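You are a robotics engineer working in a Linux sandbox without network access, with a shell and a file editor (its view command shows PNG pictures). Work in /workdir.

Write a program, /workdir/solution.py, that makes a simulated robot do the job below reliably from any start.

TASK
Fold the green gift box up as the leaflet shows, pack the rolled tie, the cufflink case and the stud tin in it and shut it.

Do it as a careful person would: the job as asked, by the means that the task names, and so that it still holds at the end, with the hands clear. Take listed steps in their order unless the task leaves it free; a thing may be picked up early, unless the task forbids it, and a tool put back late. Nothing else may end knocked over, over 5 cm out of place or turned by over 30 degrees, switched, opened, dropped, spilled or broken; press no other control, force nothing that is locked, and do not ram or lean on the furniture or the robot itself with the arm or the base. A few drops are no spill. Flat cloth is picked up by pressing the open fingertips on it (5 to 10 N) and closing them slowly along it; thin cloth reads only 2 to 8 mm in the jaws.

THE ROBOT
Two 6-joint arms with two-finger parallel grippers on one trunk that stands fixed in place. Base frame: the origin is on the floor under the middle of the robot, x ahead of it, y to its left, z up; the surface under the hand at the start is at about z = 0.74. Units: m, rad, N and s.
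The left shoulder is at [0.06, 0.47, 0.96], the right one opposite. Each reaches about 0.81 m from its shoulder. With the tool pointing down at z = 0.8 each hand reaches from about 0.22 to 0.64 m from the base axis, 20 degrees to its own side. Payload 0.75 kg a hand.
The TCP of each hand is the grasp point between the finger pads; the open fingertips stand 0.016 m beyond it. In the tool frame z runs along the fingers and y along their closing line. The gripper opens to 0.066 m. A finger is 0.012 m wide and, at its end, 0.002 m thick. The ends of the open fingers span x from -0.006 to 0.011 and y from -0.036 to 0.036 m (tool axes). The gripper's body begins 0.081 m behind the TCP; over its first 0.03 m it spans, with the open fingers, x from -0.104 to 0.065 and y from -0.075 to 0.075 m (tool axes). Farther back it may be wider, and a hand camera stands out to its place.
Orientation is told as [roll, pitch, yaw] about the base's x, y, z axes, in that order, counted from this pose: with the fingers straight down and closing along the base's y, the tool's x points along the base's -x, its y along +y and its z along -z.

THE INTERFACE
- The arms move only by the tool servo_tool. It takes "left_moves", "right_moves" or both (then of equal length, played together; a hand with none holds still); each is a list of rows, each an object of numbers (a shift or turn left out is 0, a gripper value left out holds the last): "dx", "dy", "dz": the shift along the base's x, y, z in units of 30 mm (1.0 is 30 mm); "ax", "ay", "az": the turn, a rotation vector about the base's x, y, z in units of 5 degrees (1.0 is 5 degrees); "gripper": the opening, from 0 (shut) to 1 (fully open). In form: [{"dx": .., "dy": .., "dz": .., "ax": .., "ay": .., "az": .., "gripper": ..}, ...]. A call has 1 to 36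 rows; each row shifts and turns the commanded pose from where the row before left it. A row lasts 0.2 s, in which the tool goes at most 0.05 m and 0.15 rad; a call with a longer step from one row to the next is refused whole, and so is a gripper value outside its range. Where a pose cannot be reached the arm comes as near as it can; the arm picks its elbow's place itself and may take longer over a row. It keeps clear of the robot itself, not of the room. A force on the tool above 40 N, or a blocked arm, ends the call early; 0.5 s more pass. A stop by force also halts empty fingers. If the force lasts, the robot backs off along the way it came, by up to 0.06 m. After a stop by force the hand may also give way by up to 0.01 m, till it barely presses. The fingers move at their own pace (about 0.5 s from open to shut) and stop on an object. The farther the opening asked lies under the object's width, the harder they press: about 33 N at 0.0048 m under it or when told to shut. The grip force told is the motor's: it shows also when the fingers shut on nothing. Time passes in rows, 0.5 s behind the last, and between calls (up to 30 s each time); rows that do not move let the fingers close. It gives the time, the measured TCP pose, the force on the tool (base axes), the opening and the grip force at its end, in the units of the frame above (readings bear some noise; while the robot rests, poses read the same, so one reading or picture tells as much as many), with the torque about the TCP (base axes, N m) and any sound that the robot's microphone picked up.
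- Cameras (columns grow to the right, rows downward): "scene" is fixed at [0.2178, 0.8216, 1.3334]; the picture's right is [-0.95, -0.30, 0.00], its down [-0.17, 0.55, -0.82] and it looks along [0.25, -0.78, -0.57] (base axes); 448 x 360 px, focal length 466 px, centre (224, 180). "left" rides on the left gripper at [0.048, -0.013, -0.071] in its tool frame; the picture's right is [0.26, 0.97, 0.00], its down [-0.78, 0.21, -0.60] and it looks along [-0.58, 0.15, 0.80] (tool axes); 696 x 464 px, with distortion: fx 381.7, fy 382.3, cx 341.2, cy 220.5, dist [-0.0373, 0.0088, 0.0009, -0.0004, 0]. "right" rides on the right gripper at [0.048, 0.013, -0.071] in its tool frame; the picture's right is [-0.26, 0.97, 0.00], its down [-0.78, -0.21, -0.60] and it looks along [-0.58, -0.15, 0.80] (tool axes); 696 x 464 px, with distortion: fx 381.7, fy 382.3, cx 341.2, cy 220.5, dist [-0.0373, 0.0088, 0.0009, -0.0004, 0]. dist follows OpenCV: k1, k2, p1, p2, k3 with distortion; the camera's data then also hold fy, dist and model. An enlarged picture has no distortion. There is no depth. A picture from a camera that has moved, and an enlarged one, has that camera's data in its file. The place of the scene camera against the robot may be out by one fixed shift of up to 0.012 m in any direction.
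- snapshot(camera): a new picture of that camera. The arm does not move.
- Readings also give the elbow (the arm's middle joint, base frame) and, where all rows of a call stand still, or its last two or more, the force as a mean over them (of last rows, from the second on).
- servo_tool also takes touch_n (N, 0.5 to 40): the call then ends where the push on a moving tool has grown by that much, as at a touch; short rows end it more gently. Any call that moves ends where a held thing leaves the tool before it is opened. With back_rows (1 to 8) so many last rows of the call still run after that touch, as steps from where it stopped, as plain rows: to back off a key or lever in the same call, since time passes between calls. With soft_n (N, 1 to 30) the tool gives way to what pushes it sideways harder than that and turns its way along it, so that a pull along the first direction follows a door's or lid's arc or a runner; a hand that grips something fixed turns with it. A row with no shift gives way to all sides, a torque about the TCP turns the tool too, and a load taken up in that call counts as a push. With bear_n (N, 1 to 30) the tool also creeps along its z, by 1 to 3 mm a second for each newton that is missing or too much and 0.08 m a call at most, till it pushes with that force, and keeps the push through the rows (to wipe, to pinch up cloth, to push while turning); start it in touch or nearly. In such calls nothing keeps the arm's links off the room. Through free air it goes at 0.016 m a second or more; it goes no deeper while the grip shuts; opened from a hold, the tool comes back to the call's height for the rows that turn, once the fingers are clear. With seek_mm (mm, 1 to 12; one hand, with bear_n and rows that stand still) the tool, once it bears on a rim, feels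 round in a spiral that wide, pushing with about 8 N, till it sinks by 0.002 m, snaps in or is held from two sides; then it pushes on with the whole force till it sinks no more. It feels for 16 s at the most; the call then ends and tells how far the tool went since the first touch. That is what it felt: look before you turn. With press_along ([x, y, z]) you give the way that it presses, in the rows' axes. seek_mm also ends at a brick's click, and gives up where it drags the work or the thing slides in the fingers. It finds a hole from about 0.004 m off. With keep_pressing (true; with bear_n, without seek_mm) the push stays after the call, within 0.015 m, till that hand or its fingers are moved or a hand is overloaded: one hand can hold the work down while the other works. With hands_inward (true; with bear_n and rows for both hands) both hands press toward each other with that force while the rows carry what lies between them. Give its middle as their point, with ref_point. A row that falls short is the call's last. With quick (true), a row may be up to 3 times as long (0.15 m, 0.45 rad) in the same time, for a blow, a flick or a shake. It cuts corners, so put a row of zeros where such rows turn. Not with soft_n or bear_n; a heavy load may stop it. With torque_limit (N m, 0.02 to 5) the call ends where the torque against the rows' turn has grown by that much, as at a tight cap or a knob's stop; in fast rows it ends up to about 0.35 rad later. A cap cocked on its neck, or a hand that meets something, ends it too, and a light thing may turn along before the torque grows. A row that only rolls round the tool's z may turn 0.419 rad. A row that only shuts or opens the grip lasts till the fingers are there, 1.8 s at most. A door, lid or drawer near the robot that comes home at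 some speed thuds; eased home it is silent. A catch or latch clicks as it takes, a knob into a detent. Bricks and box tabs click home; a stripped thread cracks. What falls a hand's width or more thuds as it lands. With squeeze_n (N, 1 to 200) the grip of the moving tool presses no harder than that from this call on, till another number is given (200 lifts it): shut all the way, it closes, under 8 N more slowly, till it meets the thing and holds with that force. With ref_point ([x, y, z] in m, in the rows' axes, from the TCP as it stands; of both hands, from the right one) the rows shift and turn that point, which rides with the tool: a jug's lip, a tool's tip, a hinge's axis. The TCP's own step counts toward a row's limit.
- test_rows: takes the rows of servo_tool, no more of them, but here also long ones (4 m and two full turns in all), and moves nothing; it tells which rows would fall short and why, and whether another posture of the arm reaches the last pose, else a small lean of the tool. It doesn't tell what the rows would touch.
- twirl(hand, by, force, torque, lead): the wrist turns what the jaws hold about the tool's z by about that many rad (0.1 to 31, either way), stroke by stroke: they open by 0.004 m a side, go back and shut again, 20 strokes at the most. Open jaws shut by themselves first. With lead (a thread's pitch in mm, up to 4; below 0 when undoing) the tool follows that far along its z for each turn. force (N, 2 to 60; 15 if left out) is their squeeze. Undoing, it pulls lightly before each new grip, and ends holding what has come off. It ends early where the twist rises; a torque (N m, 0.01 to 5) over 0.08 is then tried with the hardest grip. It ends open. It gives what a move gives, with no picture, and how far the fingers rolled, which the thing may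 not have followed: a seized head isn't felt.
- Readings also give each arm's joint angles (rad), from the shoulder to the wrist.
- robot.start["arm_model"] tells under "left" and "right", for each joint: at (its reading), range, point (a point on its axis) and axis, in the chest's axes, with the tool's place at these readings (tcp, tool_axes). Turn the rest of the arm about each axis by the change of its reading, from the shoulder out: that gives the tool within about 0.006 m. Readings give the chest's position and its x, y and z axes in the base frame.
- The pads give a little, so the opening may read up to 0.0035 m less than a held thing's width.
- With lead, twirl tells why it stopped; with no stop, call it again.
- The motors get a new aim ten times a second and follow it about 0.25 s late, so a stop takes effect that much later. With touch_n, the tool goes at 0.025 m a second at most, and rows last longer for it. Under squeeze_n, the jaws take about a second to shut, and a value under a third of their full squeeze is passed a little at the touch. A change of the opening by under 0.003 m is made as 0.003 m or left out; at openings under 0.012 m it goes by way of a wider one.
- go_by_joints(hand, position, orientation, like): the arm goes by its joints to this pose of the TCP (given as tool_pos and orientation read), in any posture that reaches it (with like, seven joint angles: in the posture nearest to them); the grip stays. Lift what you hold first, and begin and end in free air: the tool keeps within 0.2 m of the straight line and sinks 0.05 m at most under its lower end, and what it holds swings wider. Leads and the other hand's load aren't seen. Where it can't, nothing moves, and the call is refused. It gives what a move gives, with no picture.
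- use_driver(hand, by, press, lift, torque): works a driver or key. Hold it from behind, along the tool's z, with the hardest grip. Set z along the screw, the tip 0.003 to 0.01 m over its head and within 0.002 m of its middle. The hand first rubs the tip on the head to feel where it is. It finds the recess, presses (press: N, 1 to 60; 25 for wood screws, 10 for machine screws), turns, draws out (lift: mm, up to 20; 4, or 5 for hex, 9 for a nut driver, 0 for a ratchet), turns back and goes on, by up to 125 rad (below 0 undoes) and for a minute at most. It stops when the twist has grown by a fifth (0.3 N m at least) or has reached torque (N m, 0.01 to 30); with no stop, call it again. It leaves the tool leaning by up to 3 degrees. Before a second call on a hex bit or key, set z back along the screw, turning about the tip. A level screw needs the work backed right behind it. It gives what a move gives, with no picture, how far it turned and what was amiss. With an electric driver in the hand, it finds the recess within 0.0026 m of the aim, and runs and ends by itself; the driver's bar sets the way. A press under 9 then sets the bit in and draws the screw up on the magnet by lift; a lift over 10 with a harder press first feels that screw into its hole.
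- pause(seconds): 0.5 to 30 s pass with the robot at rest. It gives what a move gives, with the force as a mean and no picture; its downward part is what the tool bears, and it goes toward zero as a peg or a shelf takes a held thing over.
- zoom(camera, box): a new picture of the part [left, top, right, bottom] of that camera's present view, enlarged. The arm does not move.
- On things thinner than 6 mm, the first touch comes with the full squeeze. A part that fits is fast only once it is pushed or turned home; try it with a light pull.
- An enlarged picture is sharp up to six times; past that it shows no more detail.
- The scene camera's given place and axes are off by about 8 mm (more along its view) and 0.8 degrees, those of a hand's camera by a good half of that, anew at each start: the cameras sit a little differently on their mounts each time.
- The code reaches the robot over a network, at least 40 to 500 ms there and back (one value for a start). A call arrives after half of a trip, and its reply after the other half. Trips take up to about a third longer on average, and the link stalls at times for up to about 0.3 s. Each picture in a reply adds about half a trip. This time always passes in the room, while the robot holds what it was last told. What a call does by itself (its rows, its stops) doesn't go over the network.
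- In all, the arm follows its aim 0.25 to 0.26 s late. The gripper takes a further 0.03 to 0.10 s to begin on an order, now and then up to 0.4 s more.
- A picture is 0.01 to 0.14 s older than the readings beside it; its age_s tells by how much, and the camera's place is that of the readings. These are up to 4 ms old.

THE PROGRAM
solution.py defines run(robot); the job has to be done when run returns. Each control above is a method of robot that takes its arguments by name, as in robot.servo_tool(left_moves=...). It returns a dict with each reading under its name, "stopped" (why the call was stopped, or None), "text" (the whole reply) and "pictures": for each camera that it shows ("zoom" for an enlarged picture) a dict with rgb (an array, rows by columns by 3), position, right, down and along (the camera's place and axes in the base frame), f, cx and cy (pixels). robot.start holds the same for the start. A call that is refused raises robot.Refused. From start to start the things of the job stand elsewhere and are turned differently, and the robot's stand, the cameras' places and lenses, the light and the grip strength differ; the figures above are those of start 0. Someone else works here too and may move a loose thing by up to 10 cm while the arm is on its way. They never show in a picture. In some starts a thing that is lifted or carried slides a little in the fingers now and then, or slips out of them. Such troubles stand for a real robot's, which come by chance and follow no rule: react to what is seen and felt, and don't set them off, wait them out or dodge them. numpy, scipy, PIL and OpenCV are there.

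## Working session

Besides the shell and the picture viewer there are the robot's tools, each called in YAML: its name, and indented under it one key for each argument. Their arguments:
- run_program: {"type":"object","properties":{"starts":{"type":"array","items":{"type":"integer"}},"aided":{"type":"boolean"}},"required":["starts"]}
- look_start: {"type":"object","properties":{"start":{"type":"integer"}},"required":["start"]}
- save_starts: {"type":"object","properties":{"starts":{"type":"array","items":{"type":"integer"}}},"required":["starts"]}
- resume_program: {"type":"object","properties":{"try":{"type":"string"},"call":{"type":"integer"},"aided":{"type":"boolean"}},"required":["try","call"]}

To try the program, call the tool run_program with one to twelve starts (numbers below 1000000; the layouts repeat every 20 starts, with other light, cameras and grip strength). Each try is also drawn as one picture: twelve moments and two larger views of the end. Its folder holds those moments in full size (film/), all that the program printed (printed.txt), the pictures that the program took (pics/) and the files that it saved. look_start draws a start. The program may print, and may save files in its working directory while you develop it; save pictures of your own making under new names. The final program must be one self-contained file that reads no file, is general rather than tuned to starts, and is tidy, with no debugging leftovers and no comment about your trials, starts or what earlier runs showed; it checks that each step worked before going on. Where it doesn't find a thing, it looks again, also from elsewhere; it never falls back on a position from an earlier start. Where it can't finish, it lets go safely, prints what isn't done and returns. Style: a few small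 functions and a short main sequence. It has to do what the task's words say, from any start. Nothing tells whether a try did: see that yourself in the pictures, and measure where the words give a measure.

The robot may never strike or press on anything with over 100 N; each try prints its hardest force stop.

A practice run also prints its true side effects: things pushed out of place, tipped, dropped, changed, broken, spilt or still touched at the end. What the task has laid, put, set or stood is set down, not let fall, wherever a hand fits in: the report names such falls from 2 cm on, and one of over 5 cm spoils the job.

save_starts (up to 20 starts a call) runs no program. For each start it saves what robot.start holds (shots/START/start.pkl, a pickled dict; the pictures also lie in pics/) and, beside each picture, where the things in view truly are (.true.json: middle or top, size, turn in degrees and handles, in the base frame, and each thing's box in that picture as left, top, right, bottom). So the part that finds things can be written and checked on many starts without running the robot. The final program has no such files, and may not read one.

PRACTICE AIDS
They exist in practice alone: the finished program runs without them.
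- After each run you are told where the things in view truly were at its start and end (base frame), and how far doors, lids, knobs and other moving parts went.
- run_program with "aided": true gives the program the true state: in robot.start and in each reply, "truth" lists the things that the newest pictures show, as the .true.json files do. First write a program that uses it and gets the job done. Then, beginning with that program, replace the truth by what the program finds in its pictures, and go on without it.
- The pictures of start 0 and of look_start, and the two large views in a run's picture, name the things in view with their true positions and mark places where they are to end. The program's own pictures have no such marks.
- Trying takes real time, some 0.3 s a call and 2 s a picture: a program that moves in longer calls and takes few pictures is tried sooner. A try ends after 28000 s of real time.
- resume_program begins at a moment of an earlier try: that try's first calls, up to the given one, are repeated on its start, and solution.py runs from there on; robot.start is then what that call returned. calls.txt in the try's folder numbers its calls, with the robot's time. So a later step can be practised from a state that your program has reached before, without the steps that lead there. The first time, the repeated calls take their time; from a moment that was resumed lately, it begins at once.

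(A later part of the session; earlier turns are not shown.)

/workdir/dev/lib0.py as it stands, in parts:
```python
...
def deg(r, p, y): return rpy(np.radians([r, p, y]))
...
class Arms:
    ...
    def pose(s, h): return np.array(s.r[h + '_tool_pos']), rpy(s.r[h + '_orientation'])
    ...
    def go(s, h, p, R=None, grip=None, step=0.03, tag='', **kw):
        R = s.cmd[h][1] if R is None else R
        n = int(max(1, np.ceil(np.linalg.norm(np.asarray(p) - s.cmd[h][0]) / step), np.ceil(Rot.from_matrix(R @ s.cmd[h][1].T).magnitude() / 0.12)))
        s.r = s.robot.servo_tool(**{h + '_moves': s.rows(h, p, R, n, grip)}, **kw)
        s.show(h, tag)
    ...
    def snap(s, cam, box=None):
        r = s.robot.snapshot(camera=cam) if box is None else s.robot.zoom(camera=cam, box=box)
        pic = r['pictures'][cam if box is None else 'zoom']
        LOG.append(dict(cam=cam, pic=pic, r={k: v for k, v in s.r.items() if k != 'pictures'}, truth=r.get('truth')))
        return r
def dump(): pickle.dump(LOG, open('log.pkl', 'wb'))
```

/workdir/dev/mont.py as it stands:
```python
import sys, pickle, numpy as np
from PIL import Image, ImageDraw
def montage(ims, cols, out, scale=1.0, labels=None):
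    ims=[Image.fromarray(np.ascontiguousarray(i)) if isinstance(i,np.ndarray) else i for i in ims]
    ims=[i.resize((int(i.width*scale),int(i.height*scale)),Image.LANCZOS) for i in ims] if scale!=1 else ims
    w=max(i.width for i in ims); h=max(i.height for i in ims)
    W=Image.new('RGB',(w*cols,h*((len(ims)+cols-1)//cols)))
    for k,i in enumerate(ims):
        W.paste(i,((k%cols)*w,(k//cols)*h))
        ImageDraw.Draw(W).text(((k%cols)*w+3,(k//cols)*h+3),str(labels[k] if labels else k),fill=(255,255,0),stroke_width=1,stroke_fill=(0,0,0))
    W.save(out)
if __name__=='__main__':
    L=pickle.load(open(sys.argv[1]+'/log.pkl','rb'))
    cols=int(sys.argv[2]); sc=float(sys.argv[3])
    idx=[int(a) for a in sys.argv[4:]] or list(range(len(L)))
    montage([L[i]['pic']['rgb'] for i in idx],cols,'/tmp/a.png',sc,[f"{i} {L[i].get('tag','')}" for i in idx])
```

View /tmp/b.png

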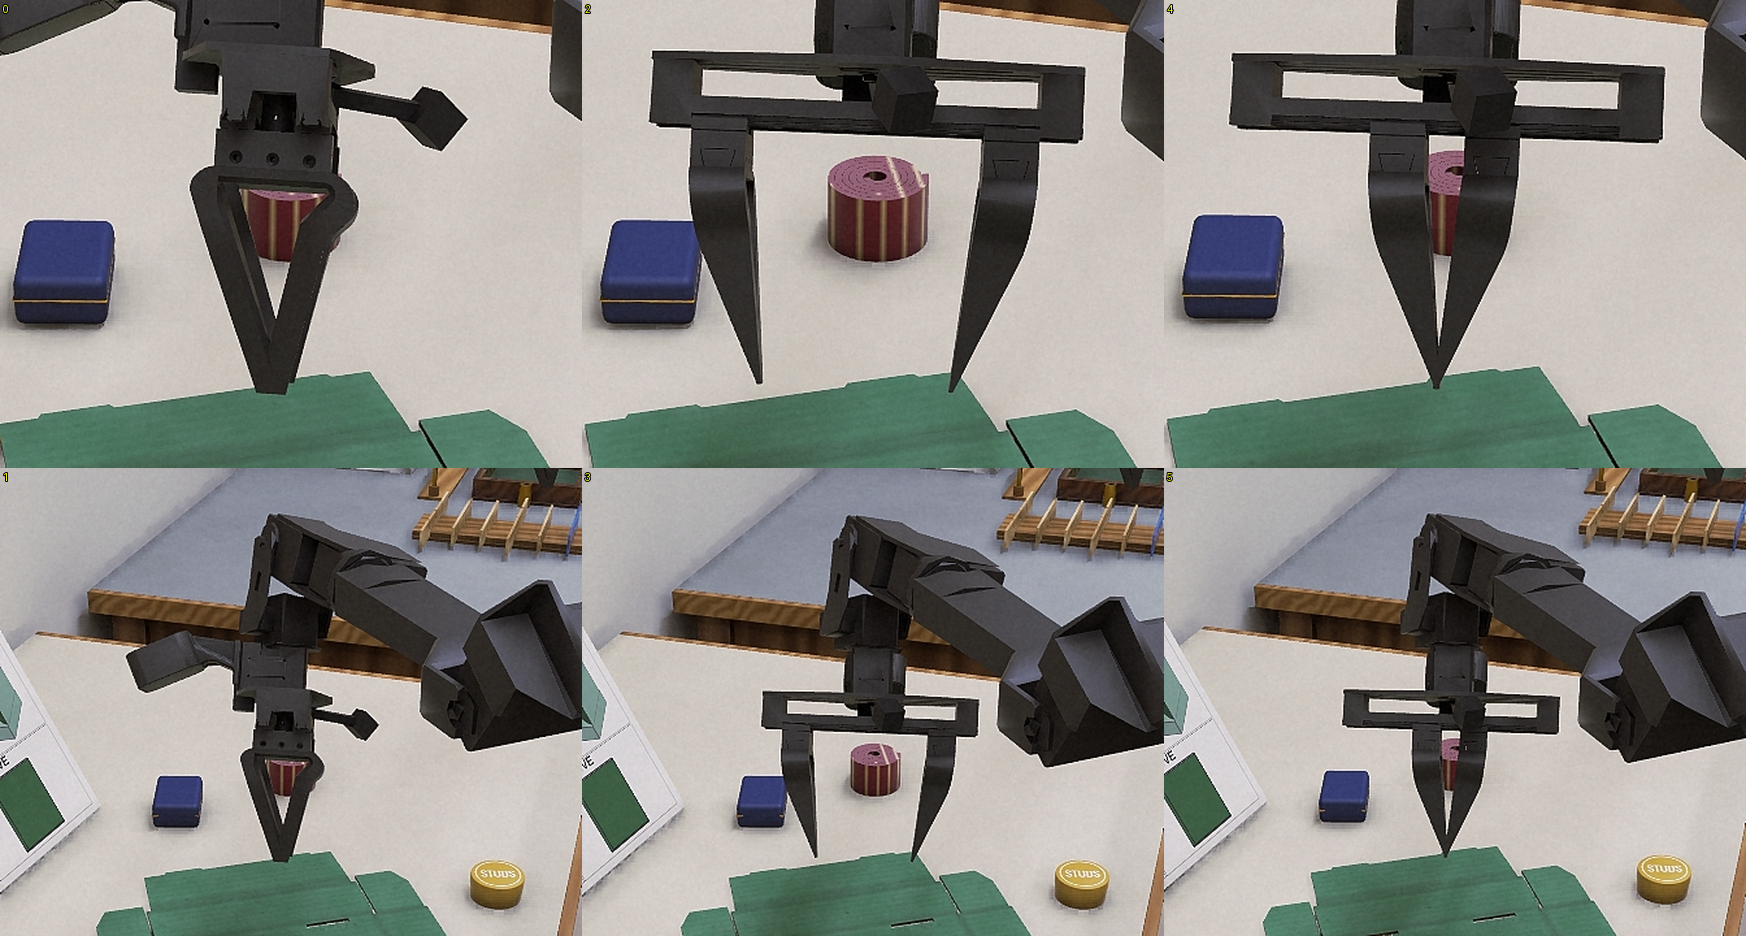

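View /tmp/a.png

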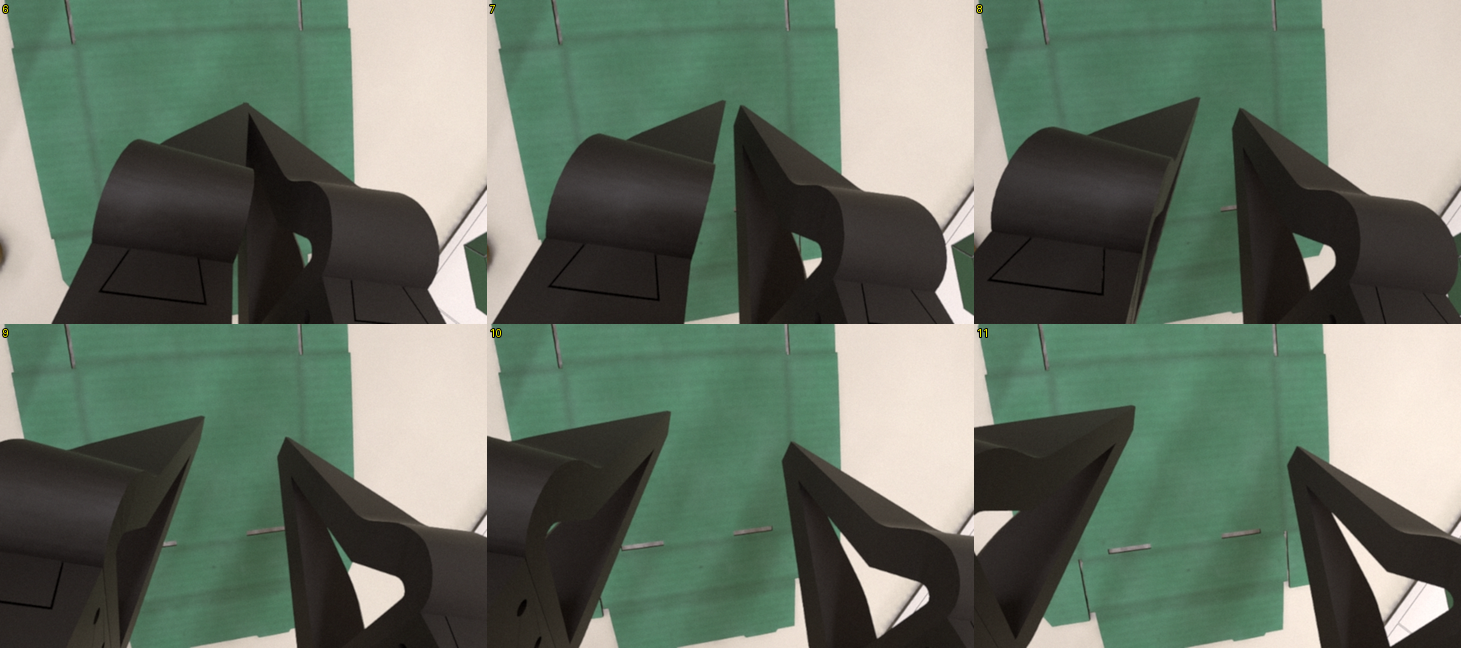

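```bash
cd /workdir
cat >> dev/lib0.py <<'EOF'
def truth(r):
    return {t['name'].replace('green gift box', '').strip() or 'box': t for t in r.get('truth') or []}
SHORT = {'left side':'LS','right side':'RS','left front ear':'LFe','right front ear':'RFe','left back ear':'LBe','right back ear':'RBe','front wall':'FW','wall top':'WT','inner wall':'IW','back wall':'BW','lid':'Lid','left lid wing':'LW','right lid wing':'RW','lid flap':'Fl'}
def tr(r):
    T = truth(r); s = ''
    if 'box' in T: s = f"box {T['box']['centre']} {T['box']['yaw']} tilt {T['box']['tilt']} "
    return s + ' '.join(f"{v}={T[k]['now']}" for k, v in SHORT.items() if k in T and abs(T[k]['now']) > 0.5)
def frame(r):
    b = truth(r)['box']; a = np.radians(b['yaw'])
    return np.array([b['centre'][0], b['centre'][1], 0.74]), Rot.from_euler('z', a).as_matrix()
def proj(pic, X):
    d = np.asarray(X) - pic['position']
    return np.array([pic['cx'] + pic['f'] * d @ pic['right'] / (d @ pic['along']), pic['cy'] + pic['f'] * d @ pic['down'] / (d @ pic['along'])])
def look(A, X, w=45):
    c = proj(A.robot.start['pictures']['scene'] if not hasattr(A, 'sc') else A.sc, X)
    x0 = int(np.clip(c[0] - w * 1.245, 0, 448 - 2.49 * w)); y0 = int(np.clip(c[1] - w, 0, 360 - 2 * w))
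    return A.snap('scene', [x0, y0, int(x0 + 2.49 * w), y0 + 2 * w])
EOF
cat > dev/e3.py <<'EOF'
def run(robot):
    A = Arms(robot)
    o, B = frame(robot.start); u, v, up = B.T
    def sync(h):
        if A.r['stopped']: A.cmd[h] = A.pose(h)
    hold = o + v * 0.03
    A.go('left', hold + up * 0.06, deg(-15, -10, 0), grip=0)
    A.go('left', hold + up * 0.0, step=0.004, touch_n=8); sync('left')
    A.go('left', A.cmd['left'][0] - up * 0.010)
    ph = np.radians(36)
    z = v * np.cos(ph) - up * np.sin(ph); y = v * np.sin(ph) + up * np.cos(ph)
    R = np.column_stack([np.cross(y, z), y, z])
    if R[0, 0] > 0: R[:, :2] *= -1
    tip = R @ np.array([0, -0.034 * np.sign(R[2, 1]), 0.016])
    def tipgo(vv, zz, **kw):
        A.go('right', o + v * vv + up * zz - tip, R, **kw); sync('right')
        print('    tip', np.round(B.T @ (A.pose('right')[0] + A.pose('right')[1] @ R.T @ tip - o) * 1000, 1), tr(A.r))
    tipgo(-0.205, 0.1); tipgo(-0.205, 0.03)
    A.snap('right')
    tipgo(-0.205, -0.02, step=0.004, touch_n=5)
    z0 = (A.cmd['right'][0] + tip - o)[2]
    look(A, o - v * 0.17); A.snap('right')
    for vv in (-0.195, -0.19, -0.185, -0.18, -0.175, -0.17, -0.165):
        tipgo(vv, z0 - 0.004, step=0.003)
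    look(A, o - v * 0.17); A.snap('right')
    for k in range(1, 5):
        tipgo(-0.165 + k * 0.002, z0 + k * 0.008, step=0.003)
    look(A, o - v * 0.17); A.snap('right')
    dump()
EOF
cat dev/lib0.py dev/e3.py > solution.py
```

```text
(no output)
```

run_program:
  starts: [18]
  aided: true

```text
start 18: the program ran to its end; ended at 33 s after 24 calls; force stops 0; side effects: gift box is still touched; picture: runs/007_start18/film.png
truly, at the start (base frame, m): green gift box middle [0.387, 0.006, 0.741], turned -13.0 degrees; rolled tie middle [0.572, -0.323, 0.757], turned 171.0 degrees; green gift box inside top [0.387, 0.007, 0.743], turned -13.0 degrees; cufflink case middle [0.317, -0.36, 0.753], turned 135.0 degrees; stud tin middle [0.565, -0.128, 0.751], turned -126.0 degrees; green gift box left side middle [0.274, 0.033, 0.741], turned to 0.0 degrees (shut 90.0, open 0.0); green gift box left front ear middle [0.25, -0.072, 0.741], turned to -0.0 degrees (shut 90.0, open 0.0); green gift box left back ear middle [0.299, 0.135, 0.741], turned to 0.0 degrees (shut 90.0, open 0.0); green gift box inner wall middle [0.35, -0.15, 0.741], turned to 0.0 degrees (shut 90.0, open 0.0); green gift box front wall middle [0.362, -0.097, 0.741], turned to -0.0 degrees (shut 90.0, open 0.0); green gift box back wall middle [0.411, 0.109, 0.741], turned to -0.0 degrees (shut 90.0, open 0.0); green gift box wall top middle [0.356, -0.124, 0.741], turned to -0.0 degrees (shut 90.0, open 0.0); green gift box right side middle [0.499, -0.021, 0.741], turned to 0.0 degrees (shut 90.0, open 0.0); green gift box left lid wing middle [0.333, 0.234, 0.741], turned to 0.0 degrees (shut 90.0, open 0.0); green gift box right front ear middle [0.474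, -0.125, 0.741], turned to -0.0 degrees (shut 90.0, open 0.0); green gift box lid middle [0.434, 0.207, 0.741], turned to 0.0 degrees (shut 90.0, open 0.0)
truly, at the end (base frame, m): green gift box middle [0.394, 0.026, 0.742], turned -14.0 degrees; rolled tie middle [0.572, -0.323, 0.757], turned 171.0 degrees; green gift box inside top [0.395, 0.028, 0.743], turned -14.0 degrees; cufflink case middle [0.317, -0.36, 0.753], turned 135.0 degrees; stud tin middle [0.565, -0.128, 0.751], turned -126.0 degrees; green gift box inner wall middle [0.355, -0.129, 0.742], turned to -0.0 degrees (shut 90.0, open 0.0); green gift box wall top middle [0.362, -0.103, 0.742], turned to -0.0 degrees (shut 90.0, open 0.0); green gift box front wall middle [0.368, -0.076, 0.742], turned to 0.0 degrees (shut 90.0, open 0.0); green gift box back wall middle [0.42, 0.129, 0.741], turned to -0.0 degrees (shut 90.0, open 0.0); green gift box left side middle [0.282, 0.054, 0.742], turned to 0.0 degrees (shut 90.0, open 0.0); green gift box right side middle [0.506, -0.002, 0.742], turned to 0.0 degrees (shut 90.0, open 0.0); green gift box left front ear middle [0.256, -0.05, 0.742], turned to 0.0 degrees (shut 90.0, open 0.0); green gift box left back ear middle [0.308, 0.156, 0.742], turned to 0.0 degrees (shut 90.0, open 0.0); green gift box right back ear middle [0.532, 0.1, 0.742], turned to 0.0 degrees (shut 90.0, open 0.0); green gift box right front ear middle [0.48, -0.106, 0.742], turned to 0.0 degrees (shut 90.0, open 0.0); green gift box lid middle [0.445, 0.226, 0.741], turned to 0.0 degrees (shut 90.0, open 0.0)
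truly, parts that move: green gift box left side turns from 90 (shut) to 0 (open) degrees: 0 at the start, 0 to 0 on the way, 0 at the end; green gift box left front ear turns from 90 (shut) to 0 (open) degrees: -0 at the start, -0 to -0 on the way, 0 at the end; green gift box left back ear turns from 90 (shut) to 0 (open) degrees: 0 at the start, 0 to 0 on the way, 0 at the end; green gift box inner wall turns from 90 (shut) to 0 (open) degrees: 0 at the start, 0 to 0 on the way, -0 at the end; green gift box front wall turns from 90 (shut) to 0 (open) degrees: -0 at the start, -0 to -0 on the way, 0 at the end; green gift box back wall turns from 90 (shut) to 0 (open) degrees: -0 at the start, -0 to -0 on the way, -0 at the end; green gift box wall top turns from 90 (shut) to 0 (open) degrees: -0 at the start, -0 to -0 on the way, -0 at the end; green gift box right side turns from 90 (shut) to 0 (open) degrees: 0 at the start, 0 to 0 on the way, 0 at the end
1.2 -207.    31.6] box [0.389, 0.003, 0.741] -13.0 tilt 0 
 right t 14.8 cmd [ 0.3425 -0.1869  0.7569] err mm [-2.5 -2.4 23.8] deg [ 0.1  0.3 -0.8] F [-2.7, -3.6, 2.3] w 0.065 stopped in row 9 (right hand): the force on the tool changed by as much as was asked; the commanded pose now lies on the row's line, as far along as the tool got
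    tip [  -2.1 -207.9    3.8] box [0.389, 0.003, 0.741] -13.0 tilt 0 
 right t 17.4 cmd [ 0.3447 -0.1771  0.7767] err mm [ 0.9 -2.   4.6] deg [-0.3 -0.2 -0.3] F [-5.5, -5.6, 6.4] w 0.0655 
    tip [   1.4 -196.8    4.4] box [0.389, 0.003, 0.741] -13.0 tilt 0 
 right t 18.7 cmd [ 0.3458 -0.1723  0.7767] err mm [ 1.3 -2.   4.4] deg [-0.3 -0.2 -0.3] F [-5.5, -8.7, 7.5] w 0.0655 
    tip [   1.8 -191.8    4.2] box [0.389, 0.003, 0.741] -13.0 tilt 0 
 right t 19.9 cmd [ 0.347  -0.1674  0.7767] err mm [ 1.  -1.3  4.7] deg [-0.2 -0.4 -0.2] F [-5.6, -7.4, 8.4] w 0.0655 
    tip [   1.5 -186.1    4.5] box [0.389, 0.005, 0.741] -13.0 tilt 0 
 right t 21.0 cmd [ 0.3481 -0.1625  0.7767] err mm [ 0.4 -1.2  4.8] deg [-0.3 -0.3 -0.1] F [-5.0, -6.1, 7.4] w 0.0658 
    tip [   0.9 -181.2    4.6] box [0.391, 0.01, 0.742] -14.0 tilt 0 
 right t 22.3 cmd [ 0.3492 -0.1577  0.7767] err mm [-0.1 -0.9  5. ] deg [-0.3 -0.5 -0. ] F [-4.7, -6.6, 6.2] w 0.0658 
    tip [   0.4 -176.1    4.8] box [0.392, 0.015, 0.741] -14.0 tilt 0 
 right t 23.4 cmd [ 0.3503 -0.1528  0.7767] err mm [ 0.3 -0.5  4.7] deg [-0.3 -0.3 -0. ] F [-6.2, -5.0, 7.1] w 0.0658 
    tip [   0.6 -170.6    4.5] box [0.393, 0.02, 0.741] -14.0 tilt 0 
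 right t 24.6 cmd [ 0.3515 -0.1479  0.7767] err mm [ 1.1 -0.8  5. ] deg [-0.2 -0.5 -0. ] F [-6.2, -5.9, 9.1] w 0.0655 
    tip [   1.6 -165.6    4.8] box [0.394, 0.025, 0.741] -14.0 tilt 0 
 right t 27.3 cmd [ 0.3519 -0.146   0.7887] err mm [-1.5 -1.9 -7.5] deg [-0.8  0.8  0.2] F [0.9, -0.1, -5.7] w 0.0655 
    tip [  -1.4 -165.9    4.4] box [0.394, 0.026, 0.742] -14.0 tilt 0 
 right t 28.6 cmd [ 0.3524 -0.144   0.7967] err mm [ -2.2  -2.8 -10.7] deg [-1.   0.9  0.2] F [2.6, 1.8, -8.7] w 0.066 
    tip [  -1.9 -165.     9.3] box [0.394, 0.026, 0.742] -14.0 tilt 0 
 right t 30.1 cmd [ 0.3528 -0.1421  0.8047] err mm [ -2.7  -2.7 -10.2] deg [-1.1  1.1  0.1] F [1.1, 0.4, -7.6] w 0.066 
    tip [  -2.5 -163.1   17.8] box [0.394, 0.026, 0.742] -14.0 tilt 0 
 right t 31.5 cmd [ 0.3533 -0.1401  0.8127] err mm [ -3.   -3.1 -10.6] deg [-1.1  1.1  0.2] F [1.7, 0.2, -7.9] w 0.066 
    tip [  -2.7 -161.5   25.4] box [0.394, 0.026, 0.742] -14.0 tilt 0
```

```bash
cd /workdir; head -8 runs/007_start18/printed.txt; python3 dev/mont.py runs/007_start18 4 0.7
```

```text
 left t 2.7 cmd [0.3937 0.0352 0.8   ] err mm [-1.8  1.9  9.7] deg [-0.8 -0.3  0.1] F [2.5, -2.6, 3.9] w 0.0 
 left t 6.7 cmd [0.3937 0.0352 0.74  ] err mm [-0.8  2.  18.7] deg [-1.1 -0.7  0.2] F [-0.1, 0.4, 1.4] w 0.0 stopped in row 16 (left hand): the force on the tool changed by as much as was asked; the commanded pose now lies on the row's line, as far along as the tool got
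 left t 7.7 cmd [0.3929 0.0372 0.7487] err mm [ 1.6 -1.8 10.2] deg [-0.5 -0.4  0. ] F [-1.0, 2.0, 6.8] w 0.0 
 right t 10.3 cmd [ 0.3425 -0.1869  0.8769] err mm [ 0.7 -1.3  2.9] deg [-0.5 -1.  -0.3] F [1.6, 0.7, 3.9] w 0.066 
    tip [   1.7 -206.3  102.9] box [0.389, 0.003, 0.741] -13.0 tilt 0 
 right t 11.7 cmd [ 0.3425 -0.1869  0.8069] err mm [-1.8 -1.4  1.6] deg [-0.4 -0.3 -0.3] F [-2.6, -0.8, 5.9] w 0.066 
    tip [  -1.2 -207.    31.6] box [0.389, 0.003, 0.741] -13.0 tilt 0 
 right t 14.8 cmd [ 0.3425 -0.1869  0.7569] err mm [-2.5 -2.4 23.8] deg [ 0.1  0.3 -0.8] F [-2.7, -3.6, 2.3] w 0.065 stopped in row 9 (right hand): the force on the tool changed by as much as was asked; the commanded pose now lies on the row's line, as far along as the tool got
```

View /tmp/a.png

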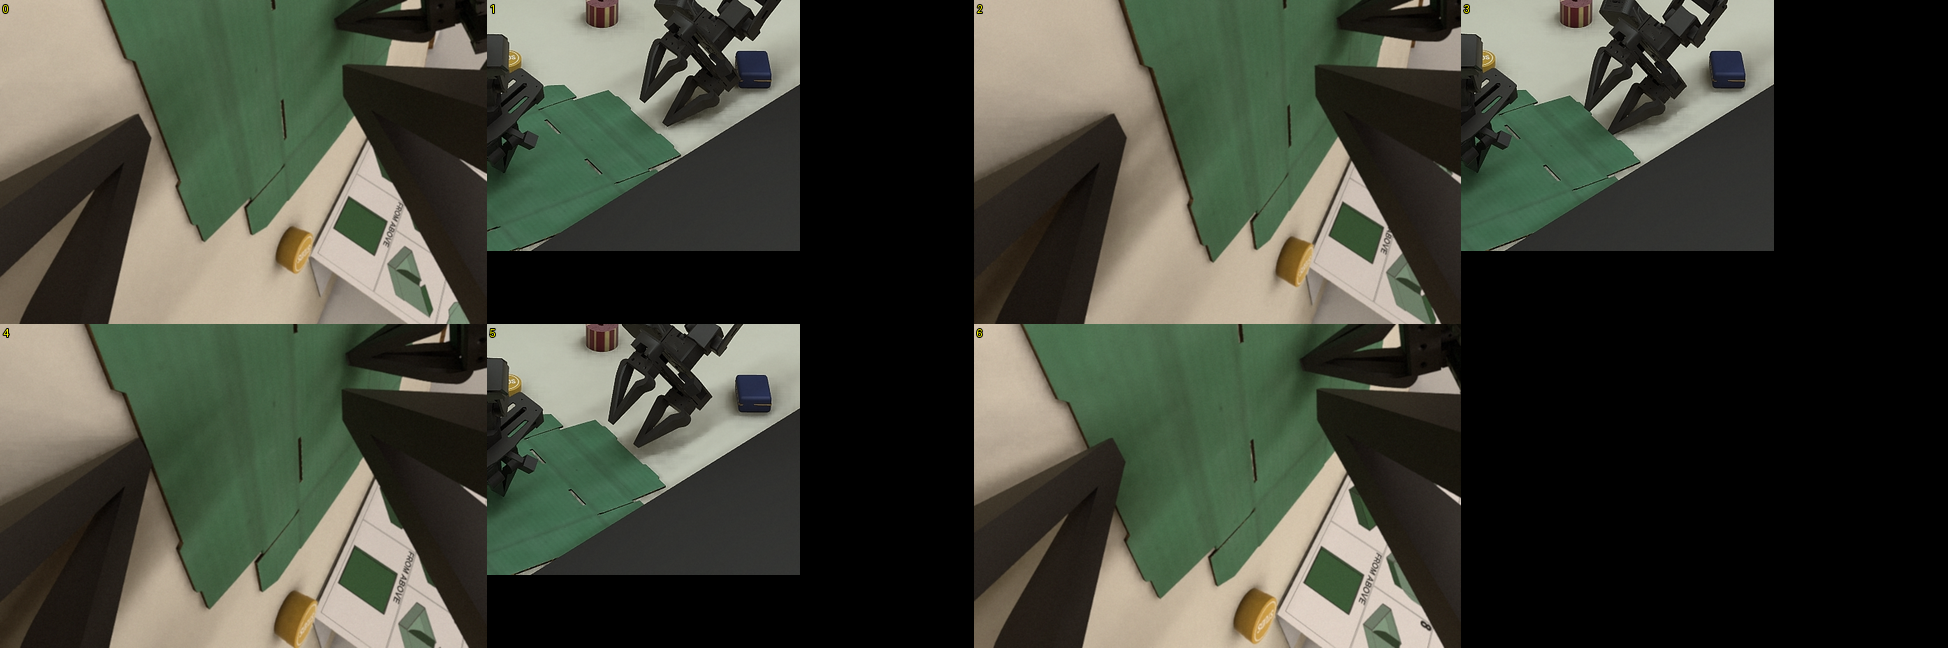

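```bash
cd /workdir; cat > dev/e3.py <<'EOF'
def run(robot):
    A = Arms(robot)
    o, B = frame(robot.start); u, v, up = B.T
    def sync(h):
        if A.r['stopped']: A.cmd[h] = A.pose(h)
    hold = o + v * 0.03
    A.go('left', hold + up * 0.06, deg(-15, -10, 0), grip=0)
    A.go('left', hold + up * 0.0, step=0.004, touch_n=8); sync('left')
    A.go('left', A.cmd['left'][0] - up * 0.022, step=0.004)
    ph = np.radians(33)
    z = v * np.cos(ph) - up * np.sin(ph); y = v * np.sin(ph) + up * np.cos(ph)
    R = np.column_stack([np.cross(y, z), y, z])
    if R[0, 0] > 0: R[:, :2] *= -1
    tip = R @ np.array([0, -0.034 * np.sign(R[2, 1]), 0.016])
    def tipgo(vv, zz, **kw):
        A.go('right', o + v * vv + up * zz - tip, R, **kw); sync('right')
        print('    tip', np.round(B.T @ (A.pose('right')[0] + A.pose('right')[1] @ R.T @ tip - o) * 1000, 1), tr(A.r), A.r['left_wrist_force'])
    tipgo(-0.205, 0.1); tipgo(-0.205, 0.03)
    tipgo(-0.205, -0.02, step=0.004, touch_n=5)
    z0 = (A.cmd['right'][0] + tip - o)[2]
    A.snap('right')
    for vv in (-0.195, -0.19, -0.186, -0.182, -0.178, -0.174):
        tipgo(vv, z0 - 0.008, step=0.003)
    A.snap('right', [100,80,340,240])
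    for k in range(1, 6):
        tipgo(-0.174 + k * 0.002, z0 + k * 0.006, step=0.003)
        if k in (2,3,5): A.snap('right', [100,80,340,240])
    dump()
EOF
cat dev/lib0.py dev/e3.py > solution.py
```

```text
(no output)
```

run_program:
  starts: [18]
  aided: true

```text
start 18: the program ran to its end; ended at 33 s after 22 calls; force stops 0; side effects: gift box is still touched; picture: runs/008_start18/film.png
truly, at the start (base frame, m): green gift box middle [0.387, 0.006, 0.741], turned -13.0 degrees; rolled tie middle [0.572, -0.323, 0.757], turned 171.0 degrees; green gift box inside top [0.387, 0.007, 0.743], turned -13.0 degrees; cufflink case middle [0.317, -0.36, 0.753], turned 135.0 degrees; stud tin middle [0.565, -0.128, 0.751], turned -126.0 degrees; green gift box left side middle [0.274, 0.033, 0.741], turned to 0.0 degrees (shut 90.0, open 0.0); green gift box left front ear middle [0.25, -0.072, 0.741], turned to -0.0 degrees (shut 90.0, open 0.0); green gift box left back ear middle [0.299, 0.135, 0.741], turned to 0.0 degrees (shut 90.0, open 0.0); green gift box inner wall middle [0.35, -0.15, 0.741], turned to 0.0 degrees (shut 90.0, open 0.0); green gift box front wall middle [0.362, -0.097, 0.741], turned to -0.0 degrees (shut 90.0, open 0.0); green gift box back wall middle [0.411, 0.109, 0.741], turned to -0.0 degrees (shut 90.0, open 0.0); green gift box wall top middle [0.356, -0.124, 0.741], turned to -0.0 degrees (shut 90.0, open 0.0); green gift box right side middle [0.499, -0.021, 0.741], turned to 0.0 degrees (shut 90.0, open 0.0); green gift box left lid wing middle [0.333, 0.234, 0.741], turned to 0.0 degrees (shut 90.0, open 0.0); green gift box right front ear middle [0.474, -0.125, 0.741], turned to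 -0.0 degrees (shut 90.0, open 0.0); green gift box lid middle [0.434, 0.207, 0.741], turned to 0.0 degrees (shut 90.0, open 0.0)
truly, at the end (base frame, m): green gift box middle [0.396, 0.019, 0.742], turned -14.0 degrees; rolled tie middle [0.572, -0.323, 0.757], turned 171.0 degrees; green gift box inside top [0.396, 0.02, 0.743], turned -14.0 degrees; cufflink case middle [0.317, -0.36, 0.753], turned 135.0 degrees; stud tin middle [0.565, -0.128, 0.751], turned -126.0 degrees; green gift box inner wall middle [0.356, -0.136, 0.742], turned to -0.0 degrees (shut 90.0, open 0.0); green gift box wall top middle [0.363, -0.11, 0.742], turned to -0.0 degrees (shut 90.0, open 0.0); green gift box front wall middle [0.37, -0.084, 0.742], turned to 0.0 degrees (shut 90.0, open 0.0); green gift box back wall middle [0.422, 0.121, 0.741], turned to -0.0 degrees (shut 90.0, open 0.0); green gift box left side middle [0.284, 0.047, 0.742], turned to 0.0 degrees (shut 90.0, open 0.0); green gift box right side middle [0.508, -0.01, 0.742], turned to 0.0 degrees (shut 90.0, open 0.0); green gift box left front ear middle [0.257, -0.057, 0.742], turned to 0.0 degrees (shut 90.0, open 0.0); green gift box left back ear middle [0.31, 0.149, 0.742], turned to 0.0 degrees (shut 90.0, open 0.0); green gift box right back ear middle [0.534, 0.092, 0.742], turned to 0.0 degrees (shut 90.0, open 0.0); green gift box right front ear middle [0.481, -0.114, 0.742], turned to 0.0 degrees (shut 90.0, open 0.0); green gift box lid middle [0.447, 0.219, 0.741], turned to 0.0 degrees (shut 90.0, open 0.0)
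truly, parts that move: green gift box left side turns from 90 (shut) to 0 (open) degrees: 0 at the start, 0 to 0 on the way, 0 at the end; green gift box left front ear turns from 90 (shut) to 0 (open) degrees: -0 at the start, -0 to -0 on the way, 0 at the end; green gift box left back ear turns from 90 (shut) to 0 (open) degrees: 0 at the start, 0 to 0 on the way, 0 at the end; green gift box inner wall turns from 90 (shut) to 0 (open) degrees: 0 at the start, 0 to 0 on the way, -0 at the end; green gift box front wall turns from 90 (shut) to 0 (open) degrees: -0 at the start, -0 to -0 on the way, 0 at the end; green gift box back wall turns from 90 (shut) to 0 (open) degrees: -0 at the start, -0 to -0 on the way, -0 at the end; green gift box wall top turns from 90 (shut) to 0 (open) degrees: -0 at the start, -0 to -0 on the way, -0 at the end; green gift box right side turns from 90 (shut) to 0 (open) degrees: 0 at the start, 0 to 0 on the way, 0 at the end
row 9 (right hand): the force on the tool changed by as much as was asked; the commanded pose now lies on the row's line, as far along as the tool got
    tip [  -3.1 -208.1    3.7] box [0.391, 0.0, 0.741] -13.0 tilt 0  [0.1, 1.0, 2.7]
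 right t 17.9 cmd [ 0.3443 -0.179   0.7729] err mm [ 2.1 -1.8  8.2] deg [ 0.2 -0.1 -0.4] F [-9.8, -13.1, 18.4] w 0.0643 
    tip [   2.5 -196.1    3.9] box [0.391, 0.0, 0.741] -13.0 tilt 0  [1.5, -1.0, 0.4]
 right t 19.1 cmd [ 0.3454 -0.1742  0.7729] err mm [3.5 0.4 8.4] deg [ 0.4 -0.5 -0.4] F [-5.7, -6.1, 11.6] w 0.0648 
    tip [   3.5 -188.6    4. ] box [0.392, 0.002, 0.742] -13.0 tilt 0  [0.4, -0.1, 0.2]
 right t 20.2 cmd [ 0.3463 -0.1703  0.7729] err mm [2.8 0.6 8.7] deg [ 0.3 -0.7 -0.1] F [-4.9, -6.1, 10.0] w 0.065 
    tip [   3.  -184.5    4.3] box [0.393, 0.006, 0.742] -14.0 tilt 0  [0.8, -0.9, 1.2]
 right t 21.4 cmd [ 0.3472 -0.1664  0.7729] err mm [2.7 0.7 8.7] deg [ 0.3 -0.7 -0. ] F [-4.4, -5.1, 10.6] w 0.065 
    tip [   2.8 -180.4    4.3] box [0.394, 0.01, 0.742] -14.0 tilt 0  [0.2, 0.4, 0.7]
 right t 22.6 cmd [ 0.3481 -0.1625  0.7729] err mm [2.3 0.8 8.7] deg [ 0.3 -0.7 -0. ] F [-4.3, -5.5, 11.2] w 0.065 
    tip [   2.4 -176.4    4.3] box [0.395, 0.014, 0.741] -14.0 tilt 0  [1.5, 0.8, 0.1]
 right t 23.8 cmd [ 0.349  -0.1586  0.7729] err mm [2.3 0.7 8.5] deg [ 0.4 -0.7 -0. ] F [-5.4, -5.4, 9.7] w 0.065 
    tip [   2.5 -172.5    4.1] box [0.396, 0.018, 0.741] -14.0 tilt 0  [-0.1, -1.0, 1.1]
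 right t 26.0 cmd [ 0.3495 -0.1566  0.7869] err mm [ 0.3 -0.6 -5.2] deg [-0.5  0.7 -0.1] F [2.4, 1.0, -6.4] w 0.0655 
    tip [ 1.000e-01 -1.729e+02  4.500e+00] box [0.396, 0.019, 0.742] -14.0 tilt 0  [-0.2, 0.1, 1.2]
 right t 27.4 cmd [ 0.3499 -0.1547  0.7929] err mm [-1.4 -1.4 -9.2] deg [-1.   0.9  0. ] F [2.5, 0.7, -9.4] w 0.066 
    tip [  -1.5 -172.5    6.6] box [0.396, 0.019, 0.742] -14.0 tilt 0  [0.4, 0.1, 0.1]
 right t 29.2 cmd [ 0.3504 -0.1527  0.7989] err mm [-1.5 -2.3 -9.3] deg [-0.9  0.9  0. ] F [3.0, 1.5, -9.3] w 0.066 
    tip [  -1.4 -171.2   12.5] box [0.396, 0.019, 0.742] -14.0 tilt 0  [0.4, -0.4, 0.8]
 right t 31.1 cmd [ 0.3508 -0.1508  0.8049] err mm [-2.2 -1.9 -9.7] deg [-1.   0.9  0.1] F [2.5, 1.3, -9.4] w 0.066 
    tip [  -2.2 -169.1   18.1] box [0.396, 0.019, 0.742] -14.0 tilt 0  [-0.6, -0.7, 0.0]
 right t 32.5 cmd [ 0.3513 -0.1488  0.8109] err mm [-2.4 -2.6 -9.5] deg [-1.1  1.1  0. ] F [2.0, -0.1, -9.6] w 0.066 
    tip [  -2.2 -167.9   24.3] box [0.396, 0.019, 0.742] -14.0 tilt 0  [0.7, -0.3, 0.0]
```

```bash
cd /workdir; head -4 runs/008_start18/printed.txt; python3 dev/mont.py runs/008_start18 5 0.5
```

```text
 left t 2.7 cmd [0.3937 0.0352 0.8   ] err mm [-1.6  2.2 10.3] deg [-0.8 -0.3  0.1] F [2.5, -2.5, 4.0] w 0.0 
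 left t 6.7 cmd [0.3937 0.0352 0.74  ] err mm [-0.6  2.  18.6] deg [-1.2 -0.7  0.2] F [-0.1, 0.5, 1.4] w 0.0 stopped in row 16 (left hand): the force on the tool changed by as much as was asked; the commanded pose now lies on the row's line, as far along as the tool got
 left t 8.7 cmd [0.3931 0.0372 0.7366] err mm [ 3.8 -4.4 21.7] deg [-1.3 -1.1  0.1] F [-8.0, 10.1, 19.0] w 0.0 
 right t 11.4 cmd [ 0.342  -0.1888  0.8772] err mm [ 0.2 -1.   3.4] deg [-0.5 -1.  -0.4] F [1.8, 0.4, 4.0] w 0.066 
```

View /tmp/a.png

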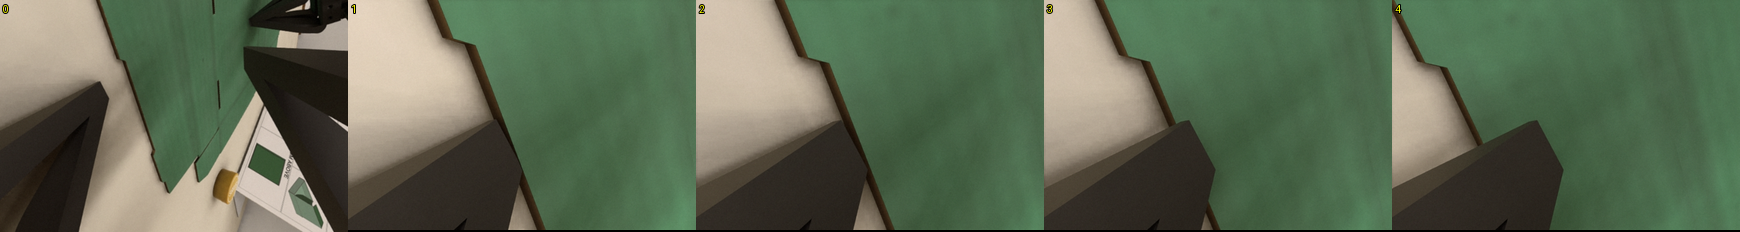

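```bash
cd /workdir; sed -n 4,10p runs/008_start18/printed.txt
```

```text
 right t 11.4 cmd [ 0.342  -0.1888  0.8772] err mm [ 0.2 -1.   3.4] deg [-0.5 -1.  -0.4] F [1.8, 0.4, 4.0] w 0.066 
    tip [   1.1 -206.1  103.4] box [0.391, 0.0, 0.741] -13.0 tilt 0  [-7.5, 8.3, 16.9]
 right t 12.8 cmd [ 0.342  -0.1888  0.8072] err mm [-3.7 -1.9  0.7] deg [-0.6 -0.2 -0.5] F [-3.7, -1.6, 5.8] w 0.066 
    tip [  -3.1 -208.    30.7] box [0.391, 0.0, 0.741] -13.0 tilt 0  [-6.3, 8.2, 17.3]
 right t 15.4 cmd [ 0.342  -0.1888  0.7572] err mm [-3.5 -2.3 23.7] deg [-0.   0.2 -0.9] F [-1.9, -2.5, 2.0] w 0.065 stopped in row 9 (right hand): the force on the tool changed by as much as was asked; the commanded pose now lies on the row's line, as far along as the tool got
    tip [  -3.1 -208.1    3.7] box [0.391, 0.0, 0.741] -13.0 tilt 0  [0.1, 1.0, 2.7]
 right t 17.9 cmd [ 0.3443 -0.179   0.7729] err mm [ 2.1 -1.8  8.2] deg [ 0.2 -0.1 -0.4] F [-9.8, -13.1, 18.4] w 0.0643 
```

```bash
cd /workdir
python3 - <<'EOF'
s=open('dev/e3.py').read()
s=s.replace("    A.go('left', A.cmd['left'][0] - up * 0.022, step=0.004)\n","")
s=s.replace("    A.snap('right')\n","    A.cmd['left'] = A.pose('left'); A.go('left', A.cmd['left'][0] - up * 0.022, step=0.004)\n    A.snap('right')\n")
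open('dev/e3.py','w').write(s)
EOF
cat dev/lib0.py dev/e3.py > solution.py
```

```text
(no output)
```

run_program:
  starts: [18]
  aided: true

```text
start 18: the program ran to its end; ended at 33 s after 22 calls; force stops 0; side effects: gift box is still touched; gift box inner is still touched; picture: runs/009_start18/film.png
truly, at the start (base frame, m): green gift box middle [0.387, 0.006, 0.741], turned -13.0 degrees; rolled tie middle [0.572, -0.323, 0.757], turned 171.0 degrees; green gift box inside top [0.387, 0.007, 0.743], turned -13.0 degrees; cufflink case middle [0.317, -0.36, 0.753], turned 135.0 degrees; stud tin middle [0.565, -0.128, 0.751], turned -126.0 degrees; green gift box left side middle [0.274, 0.033, 0.741], turned to 0.0 degrees (shut 90.0, open 0.0); green gift box left front ear middle [0.25, -0.072, 0.741], turned to -0.0 degrees (shut 90.0, open 0.0); green gift box left back ear middle [0.299, 0.135, 0.741], turned to 0.0 degrees (shut 90.0, open 0.0); green gift box inner wall middle [0.35, -0.15, 0.741], turned to 0.0 degrees (shut 90.0, open 0.0); green gift box front wall middle [0.362, -0.097, 0.741], turned to -0.0 degrees (shut 90.0, open 0.0); green gift box back wall middle [0.411, 0.109, 0.741], turned to -0.0 degrees (shut 90.0, open 0.0); green gift box wall top middle [0.356, -0.124, 0.741], turned to -0.0 degrees (shut 90.0, open 0.0); green gift box right side middle [0.499, -0.021, 0.741], turned to 0.0 degrees (shut 90.0, open 0.0); green gift box left lid wing middle [0.333, 0.234, 0.741], turned to 0.0 degrees (shut 90.0, open 0.0); green gift box right front ear middle [0.474, -0.125, 0.741], turned to -0.0 degrees (shut 90.0, open 0.0); green gift box lid middle [0.434, 0.207, 0.741], turned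 to 0.0 degrees (shut 90.0, open 0.0)
truly, at the end (base frame, m): green gift box middle [0.398, 0.011, 0.741], turned -14.0 degrees; rolled tie middle [0.572, -0.323, 0.757], turned 171.0 degrees; green gift box inside top [0.399, 0.013, 0.743], turned -14.0 degrees; cufflink case middle [0.317, -0.36, 0.753], turned 135.0 degrees; stud tin middle [0.565, -0.128, 0.751], turned -126.0 degrees; green gift box inner wall middle [0.359, -0.143, 0.748], turned to 5.5 degrees (shut 90.0, open 0.0); green gift box wall top middle [0.366, -0.118, 0.743], turned to 5.6 degrees (shut 90.0, open 0.0); green gift box back wall middle [0.424, 0.114, 0.741], turned to 0.0 degrees (shut 90.0, open 0.0); green gift box front wall middle [0.372, -0.091, 0.742], turned to 1.2 degrees (shut 90.0, open 0.0); green gift box left side middle [0.286, 0.04, 0.742], turned to 0.0 degrees (shut 90.0, open 0.0); green gift box right side middle [0.511, -0.017, 0.742], turned to 0.0 degrees (shut 90.0, open 0.0); green gift box left front ear middle [0.26, -0.065, 0.742], turned to 0.0 degrees (shut 90.0, open 0.0); green gift box left back ear middle [0.312, 0.141, 0.742], turned to 0.1 degrees (shut 90.0, open 0.0); green gift box right back ear middle [0.536, 0.085, 0.742], turned to 0.0 degrees (shut 90.0, open 0.0); green gift box right front ear middle [0.484, -0.121, 0.742], turned to 0.0 degrees (shut 90.0, open 0.0); green gift box lid middle [0.449, 0.211, 0.741], turned to -0.0 degrees (shut 90.0, open 0.0)
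truly, parts that move: green gift box left side turns from 90 (shut) to 0 (open) degrees: 0 at the start, 0 to 0 on the way, 0 at the end; green gift box left front ear turns from 90 (shut) to 0 (open) degrees: -0 at the start, -0 to -0 on the way, 0 at the end; green gift box left back ear turns from 90 (shut) to 0 (open) degrees: 0 at the start, 0 to 0.1 on the way, 0.1 at the end; green gift box inner wall turns from 90 (shut) to 0 (open) degrees: 0 at the start, 0 to 5.5 on the way, 5.5 at the end; green gift box front wall turns from 90 (shut) to 0 (open) degrees: -0 at the start, -0 to 1.2 on the way, 1.2 at the end; green gift box back wall turns from 90 (shut) to 0 (open) degrees: -0 at the start, -0 to -0 on the way, 0 at the end; green gift box wall top turns from 90 (shut) to 0 (open) degrees: -0 at the start, -0 to 5.6 on the way, 5.6 at the end; green gift box right side turns from 90 (shut) to 0 (open) degrees: 0 at the start, 0 to 0 on the way, 0 at the end
3.0 tilt 0  [-1.6, 2.0, -1.0]
 left t 15.3 cmd [0.3929 0.0372 0.737 ] err mm [ 3.9 -4.7 21.5] deg [-1.3 -1.1  0.2] F [-9.2, 12.5, 18.1] w 0.0 
 right t 17.9 cmd [ 0.3443 -0.179   0.7731] err mm [ 2.5 -2.1  7.9] deg [ 0.1 -0.3 -0.4] F [-8.6, -13.5, 19.6] w 0.0645 
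    tip [   3.1 -196.3    3.8] box [0.391, 0.0, 0.741] -13.0 tilt 0  [-7.1, 10.4, 18.0]
 right t 19.1 cmd [ 0.3454 -0.1742  0.7731] err mm [ 4.4 -2.5  8. ] deg [ 0.3 -0.7 -0.7] F [-7.7, -13.6, 16.4] w 0.0648 
    tip [   5.2 -191.2    3.8] box [0.391, 0.0, 0.741] -13.0 tilt 0  [-7.9, 12.0, 18.9]
 right t 20.4 cmd [ 0.3463 -0.1703  0.7731] err mm [ 5.5 -3.9  8.1] deg [ 0.3 -0.6 -1. ] F [-8.1, -15.1, 17.3] w 0.0648 
    tip [   6.5 -188.3    3.9] box [0.393, 0.002, 0.741] -13.0 tilt 0  [-8.1, 12.8, 21.5]
 right t 21.6 cmd [ 0.3472 -0.1664  0.7731] err mm [ 5.8 -4.9  8.1] deg [ 0.2 -0.6 -1. ] F [-8.0, -16.3, 18.7] w 0.0648 
    tip [   7.  -185.3    3.9] box [0.395, 0.005, 0.741] -14.0 tilt 0  [-5.5, 11.3, 18.5]
 right t 22.8 cmd [ 0.3481 -0.1625  0.7731] err mm [ 4.6 -5.5  8. ] deg [ 0.2 -0.5 -1.1] F [-7.2, -18.2, 16.3] w 0.0646 
    tip [   5.9 -182.2    3.8] box [0.396, 0.007, 0.741] -14.0 tilt 0  [-4.4, 11.6, 17.6]
 right t 24.0 cmd [ 0.349  -0.1586  0.7731] err mm [ 4.4 -6.2  8.2] deg [ 0.1 -0.4 -1. ] F [-7.8, -18.3, 18.2] w 0.065 
    tip [   5.9 -179.     4.1] box [0.398, 0.011, 0.741] -14.0 tilt 0  [-3.9, 11.0, 18.3]
 right t 26.2 cmd [ 0.3495 -0.1566  0.7871] err mm [ 0.9 -5.3 -5.7] deg [-0.8  0.7 -0.8] F [-0.3, -8.8, -0.5] w 0.0655 
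    tip [   1.7 -177.5    4.3] box [0.398, 0.011, 0.741] -14.0 tilt 0  [-3.4, 10.6, 17.8]
 right t 27.6 cmd [ 0.3499 -0.1547  0.7931] err mm [ -2.4  -5.9 -11.6] deg [-1.3  1.3 -0.3] F [-0.3, -5.2, -8.1] w 0.066 
    tip [  -1.6 -177.3    4.4] box [0.398, 0.011, 0.741] -14.0 tilt 0  [-3.4, 10.8, 18.3]
 right t 29.4 cmd [ 0.3504 -0.1527  0.7991] err mm [ -3.1  -7.3 -15.3] deg [-1.8  1.4 -0.5] F [0.3, -6.8, -11.0] w 0.066 
    tip [  -2.  -177.1    6.8] box [0.398, 0.011, 0.741] -14.0 tilt 0  [-4.3, 10.4, 18.6]
 right t 31.2 cmd [ 0.3508 -0.1508  0.8051] err mm [ -3.5  -8.5 -16. ] deg [-1.9  1.7 -0.4] F [0.2, -8.5, -9.2] w 0.066 
    tip [  -2.3 -176.6   12.1] box [0.398, 0.011, 0.741] -14.0 tilt 0 FW=1.2 WT=2.3 IW=2.2 [-2.3, 9.3, 19.2]
 right t 32.6 cmd [ 0.3513 -0.1488  0.8111] err mm [ -3.6  -9.4 -16.6] deg [-2.1  1.9 -0.5] F [-0.9, -10.1, -9.0] w 0.066 
    tip [  -2.3 -175.5   17.5] box [0.398, 0.011, 0.741] -14.0 tilt 0 FW=1.2 WT=5.4 IW=5.4 [-3.4, 9.9, 18.0]
```

```bash
cd /workdir; cat > dev/e4.py <<'EOF'
def run(robot):
    A = Arms(robot)
    o, B = frame(robot.start); u, v, up = B.T
    A.cmd['right'] = (np.array([0.3513,-0.1488,0.8111]), A.cmd['right'][1])
    def rel(dv, dz, **kw):
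        A.go('right', A.cmd['right'][0] + v * dv + up * dz, step=0.004, **kw)
        print('    ', tr(A.r))
    for k in range(5): rel(0.002 + 0.001 * k, 0.008)
    A.snap('right')
    rel(-0.05, -0.01)
    A.snap('right')
    rel(0, -0.025)
    A.snap('right')
    for k in range(7): rel(0.012, 0.003)
    A.snap('right')
    rel(-0.06, 0)
    A.snap('right')
    dump()
EOF
cat dev/lib0.py dev/e4.py > solution.py; tail -3 runs/009_start18/calls.txt
```

```text
20 31.2 s servo_tool
21 32.6 s servo_tool
22 33.0 s zoom
```

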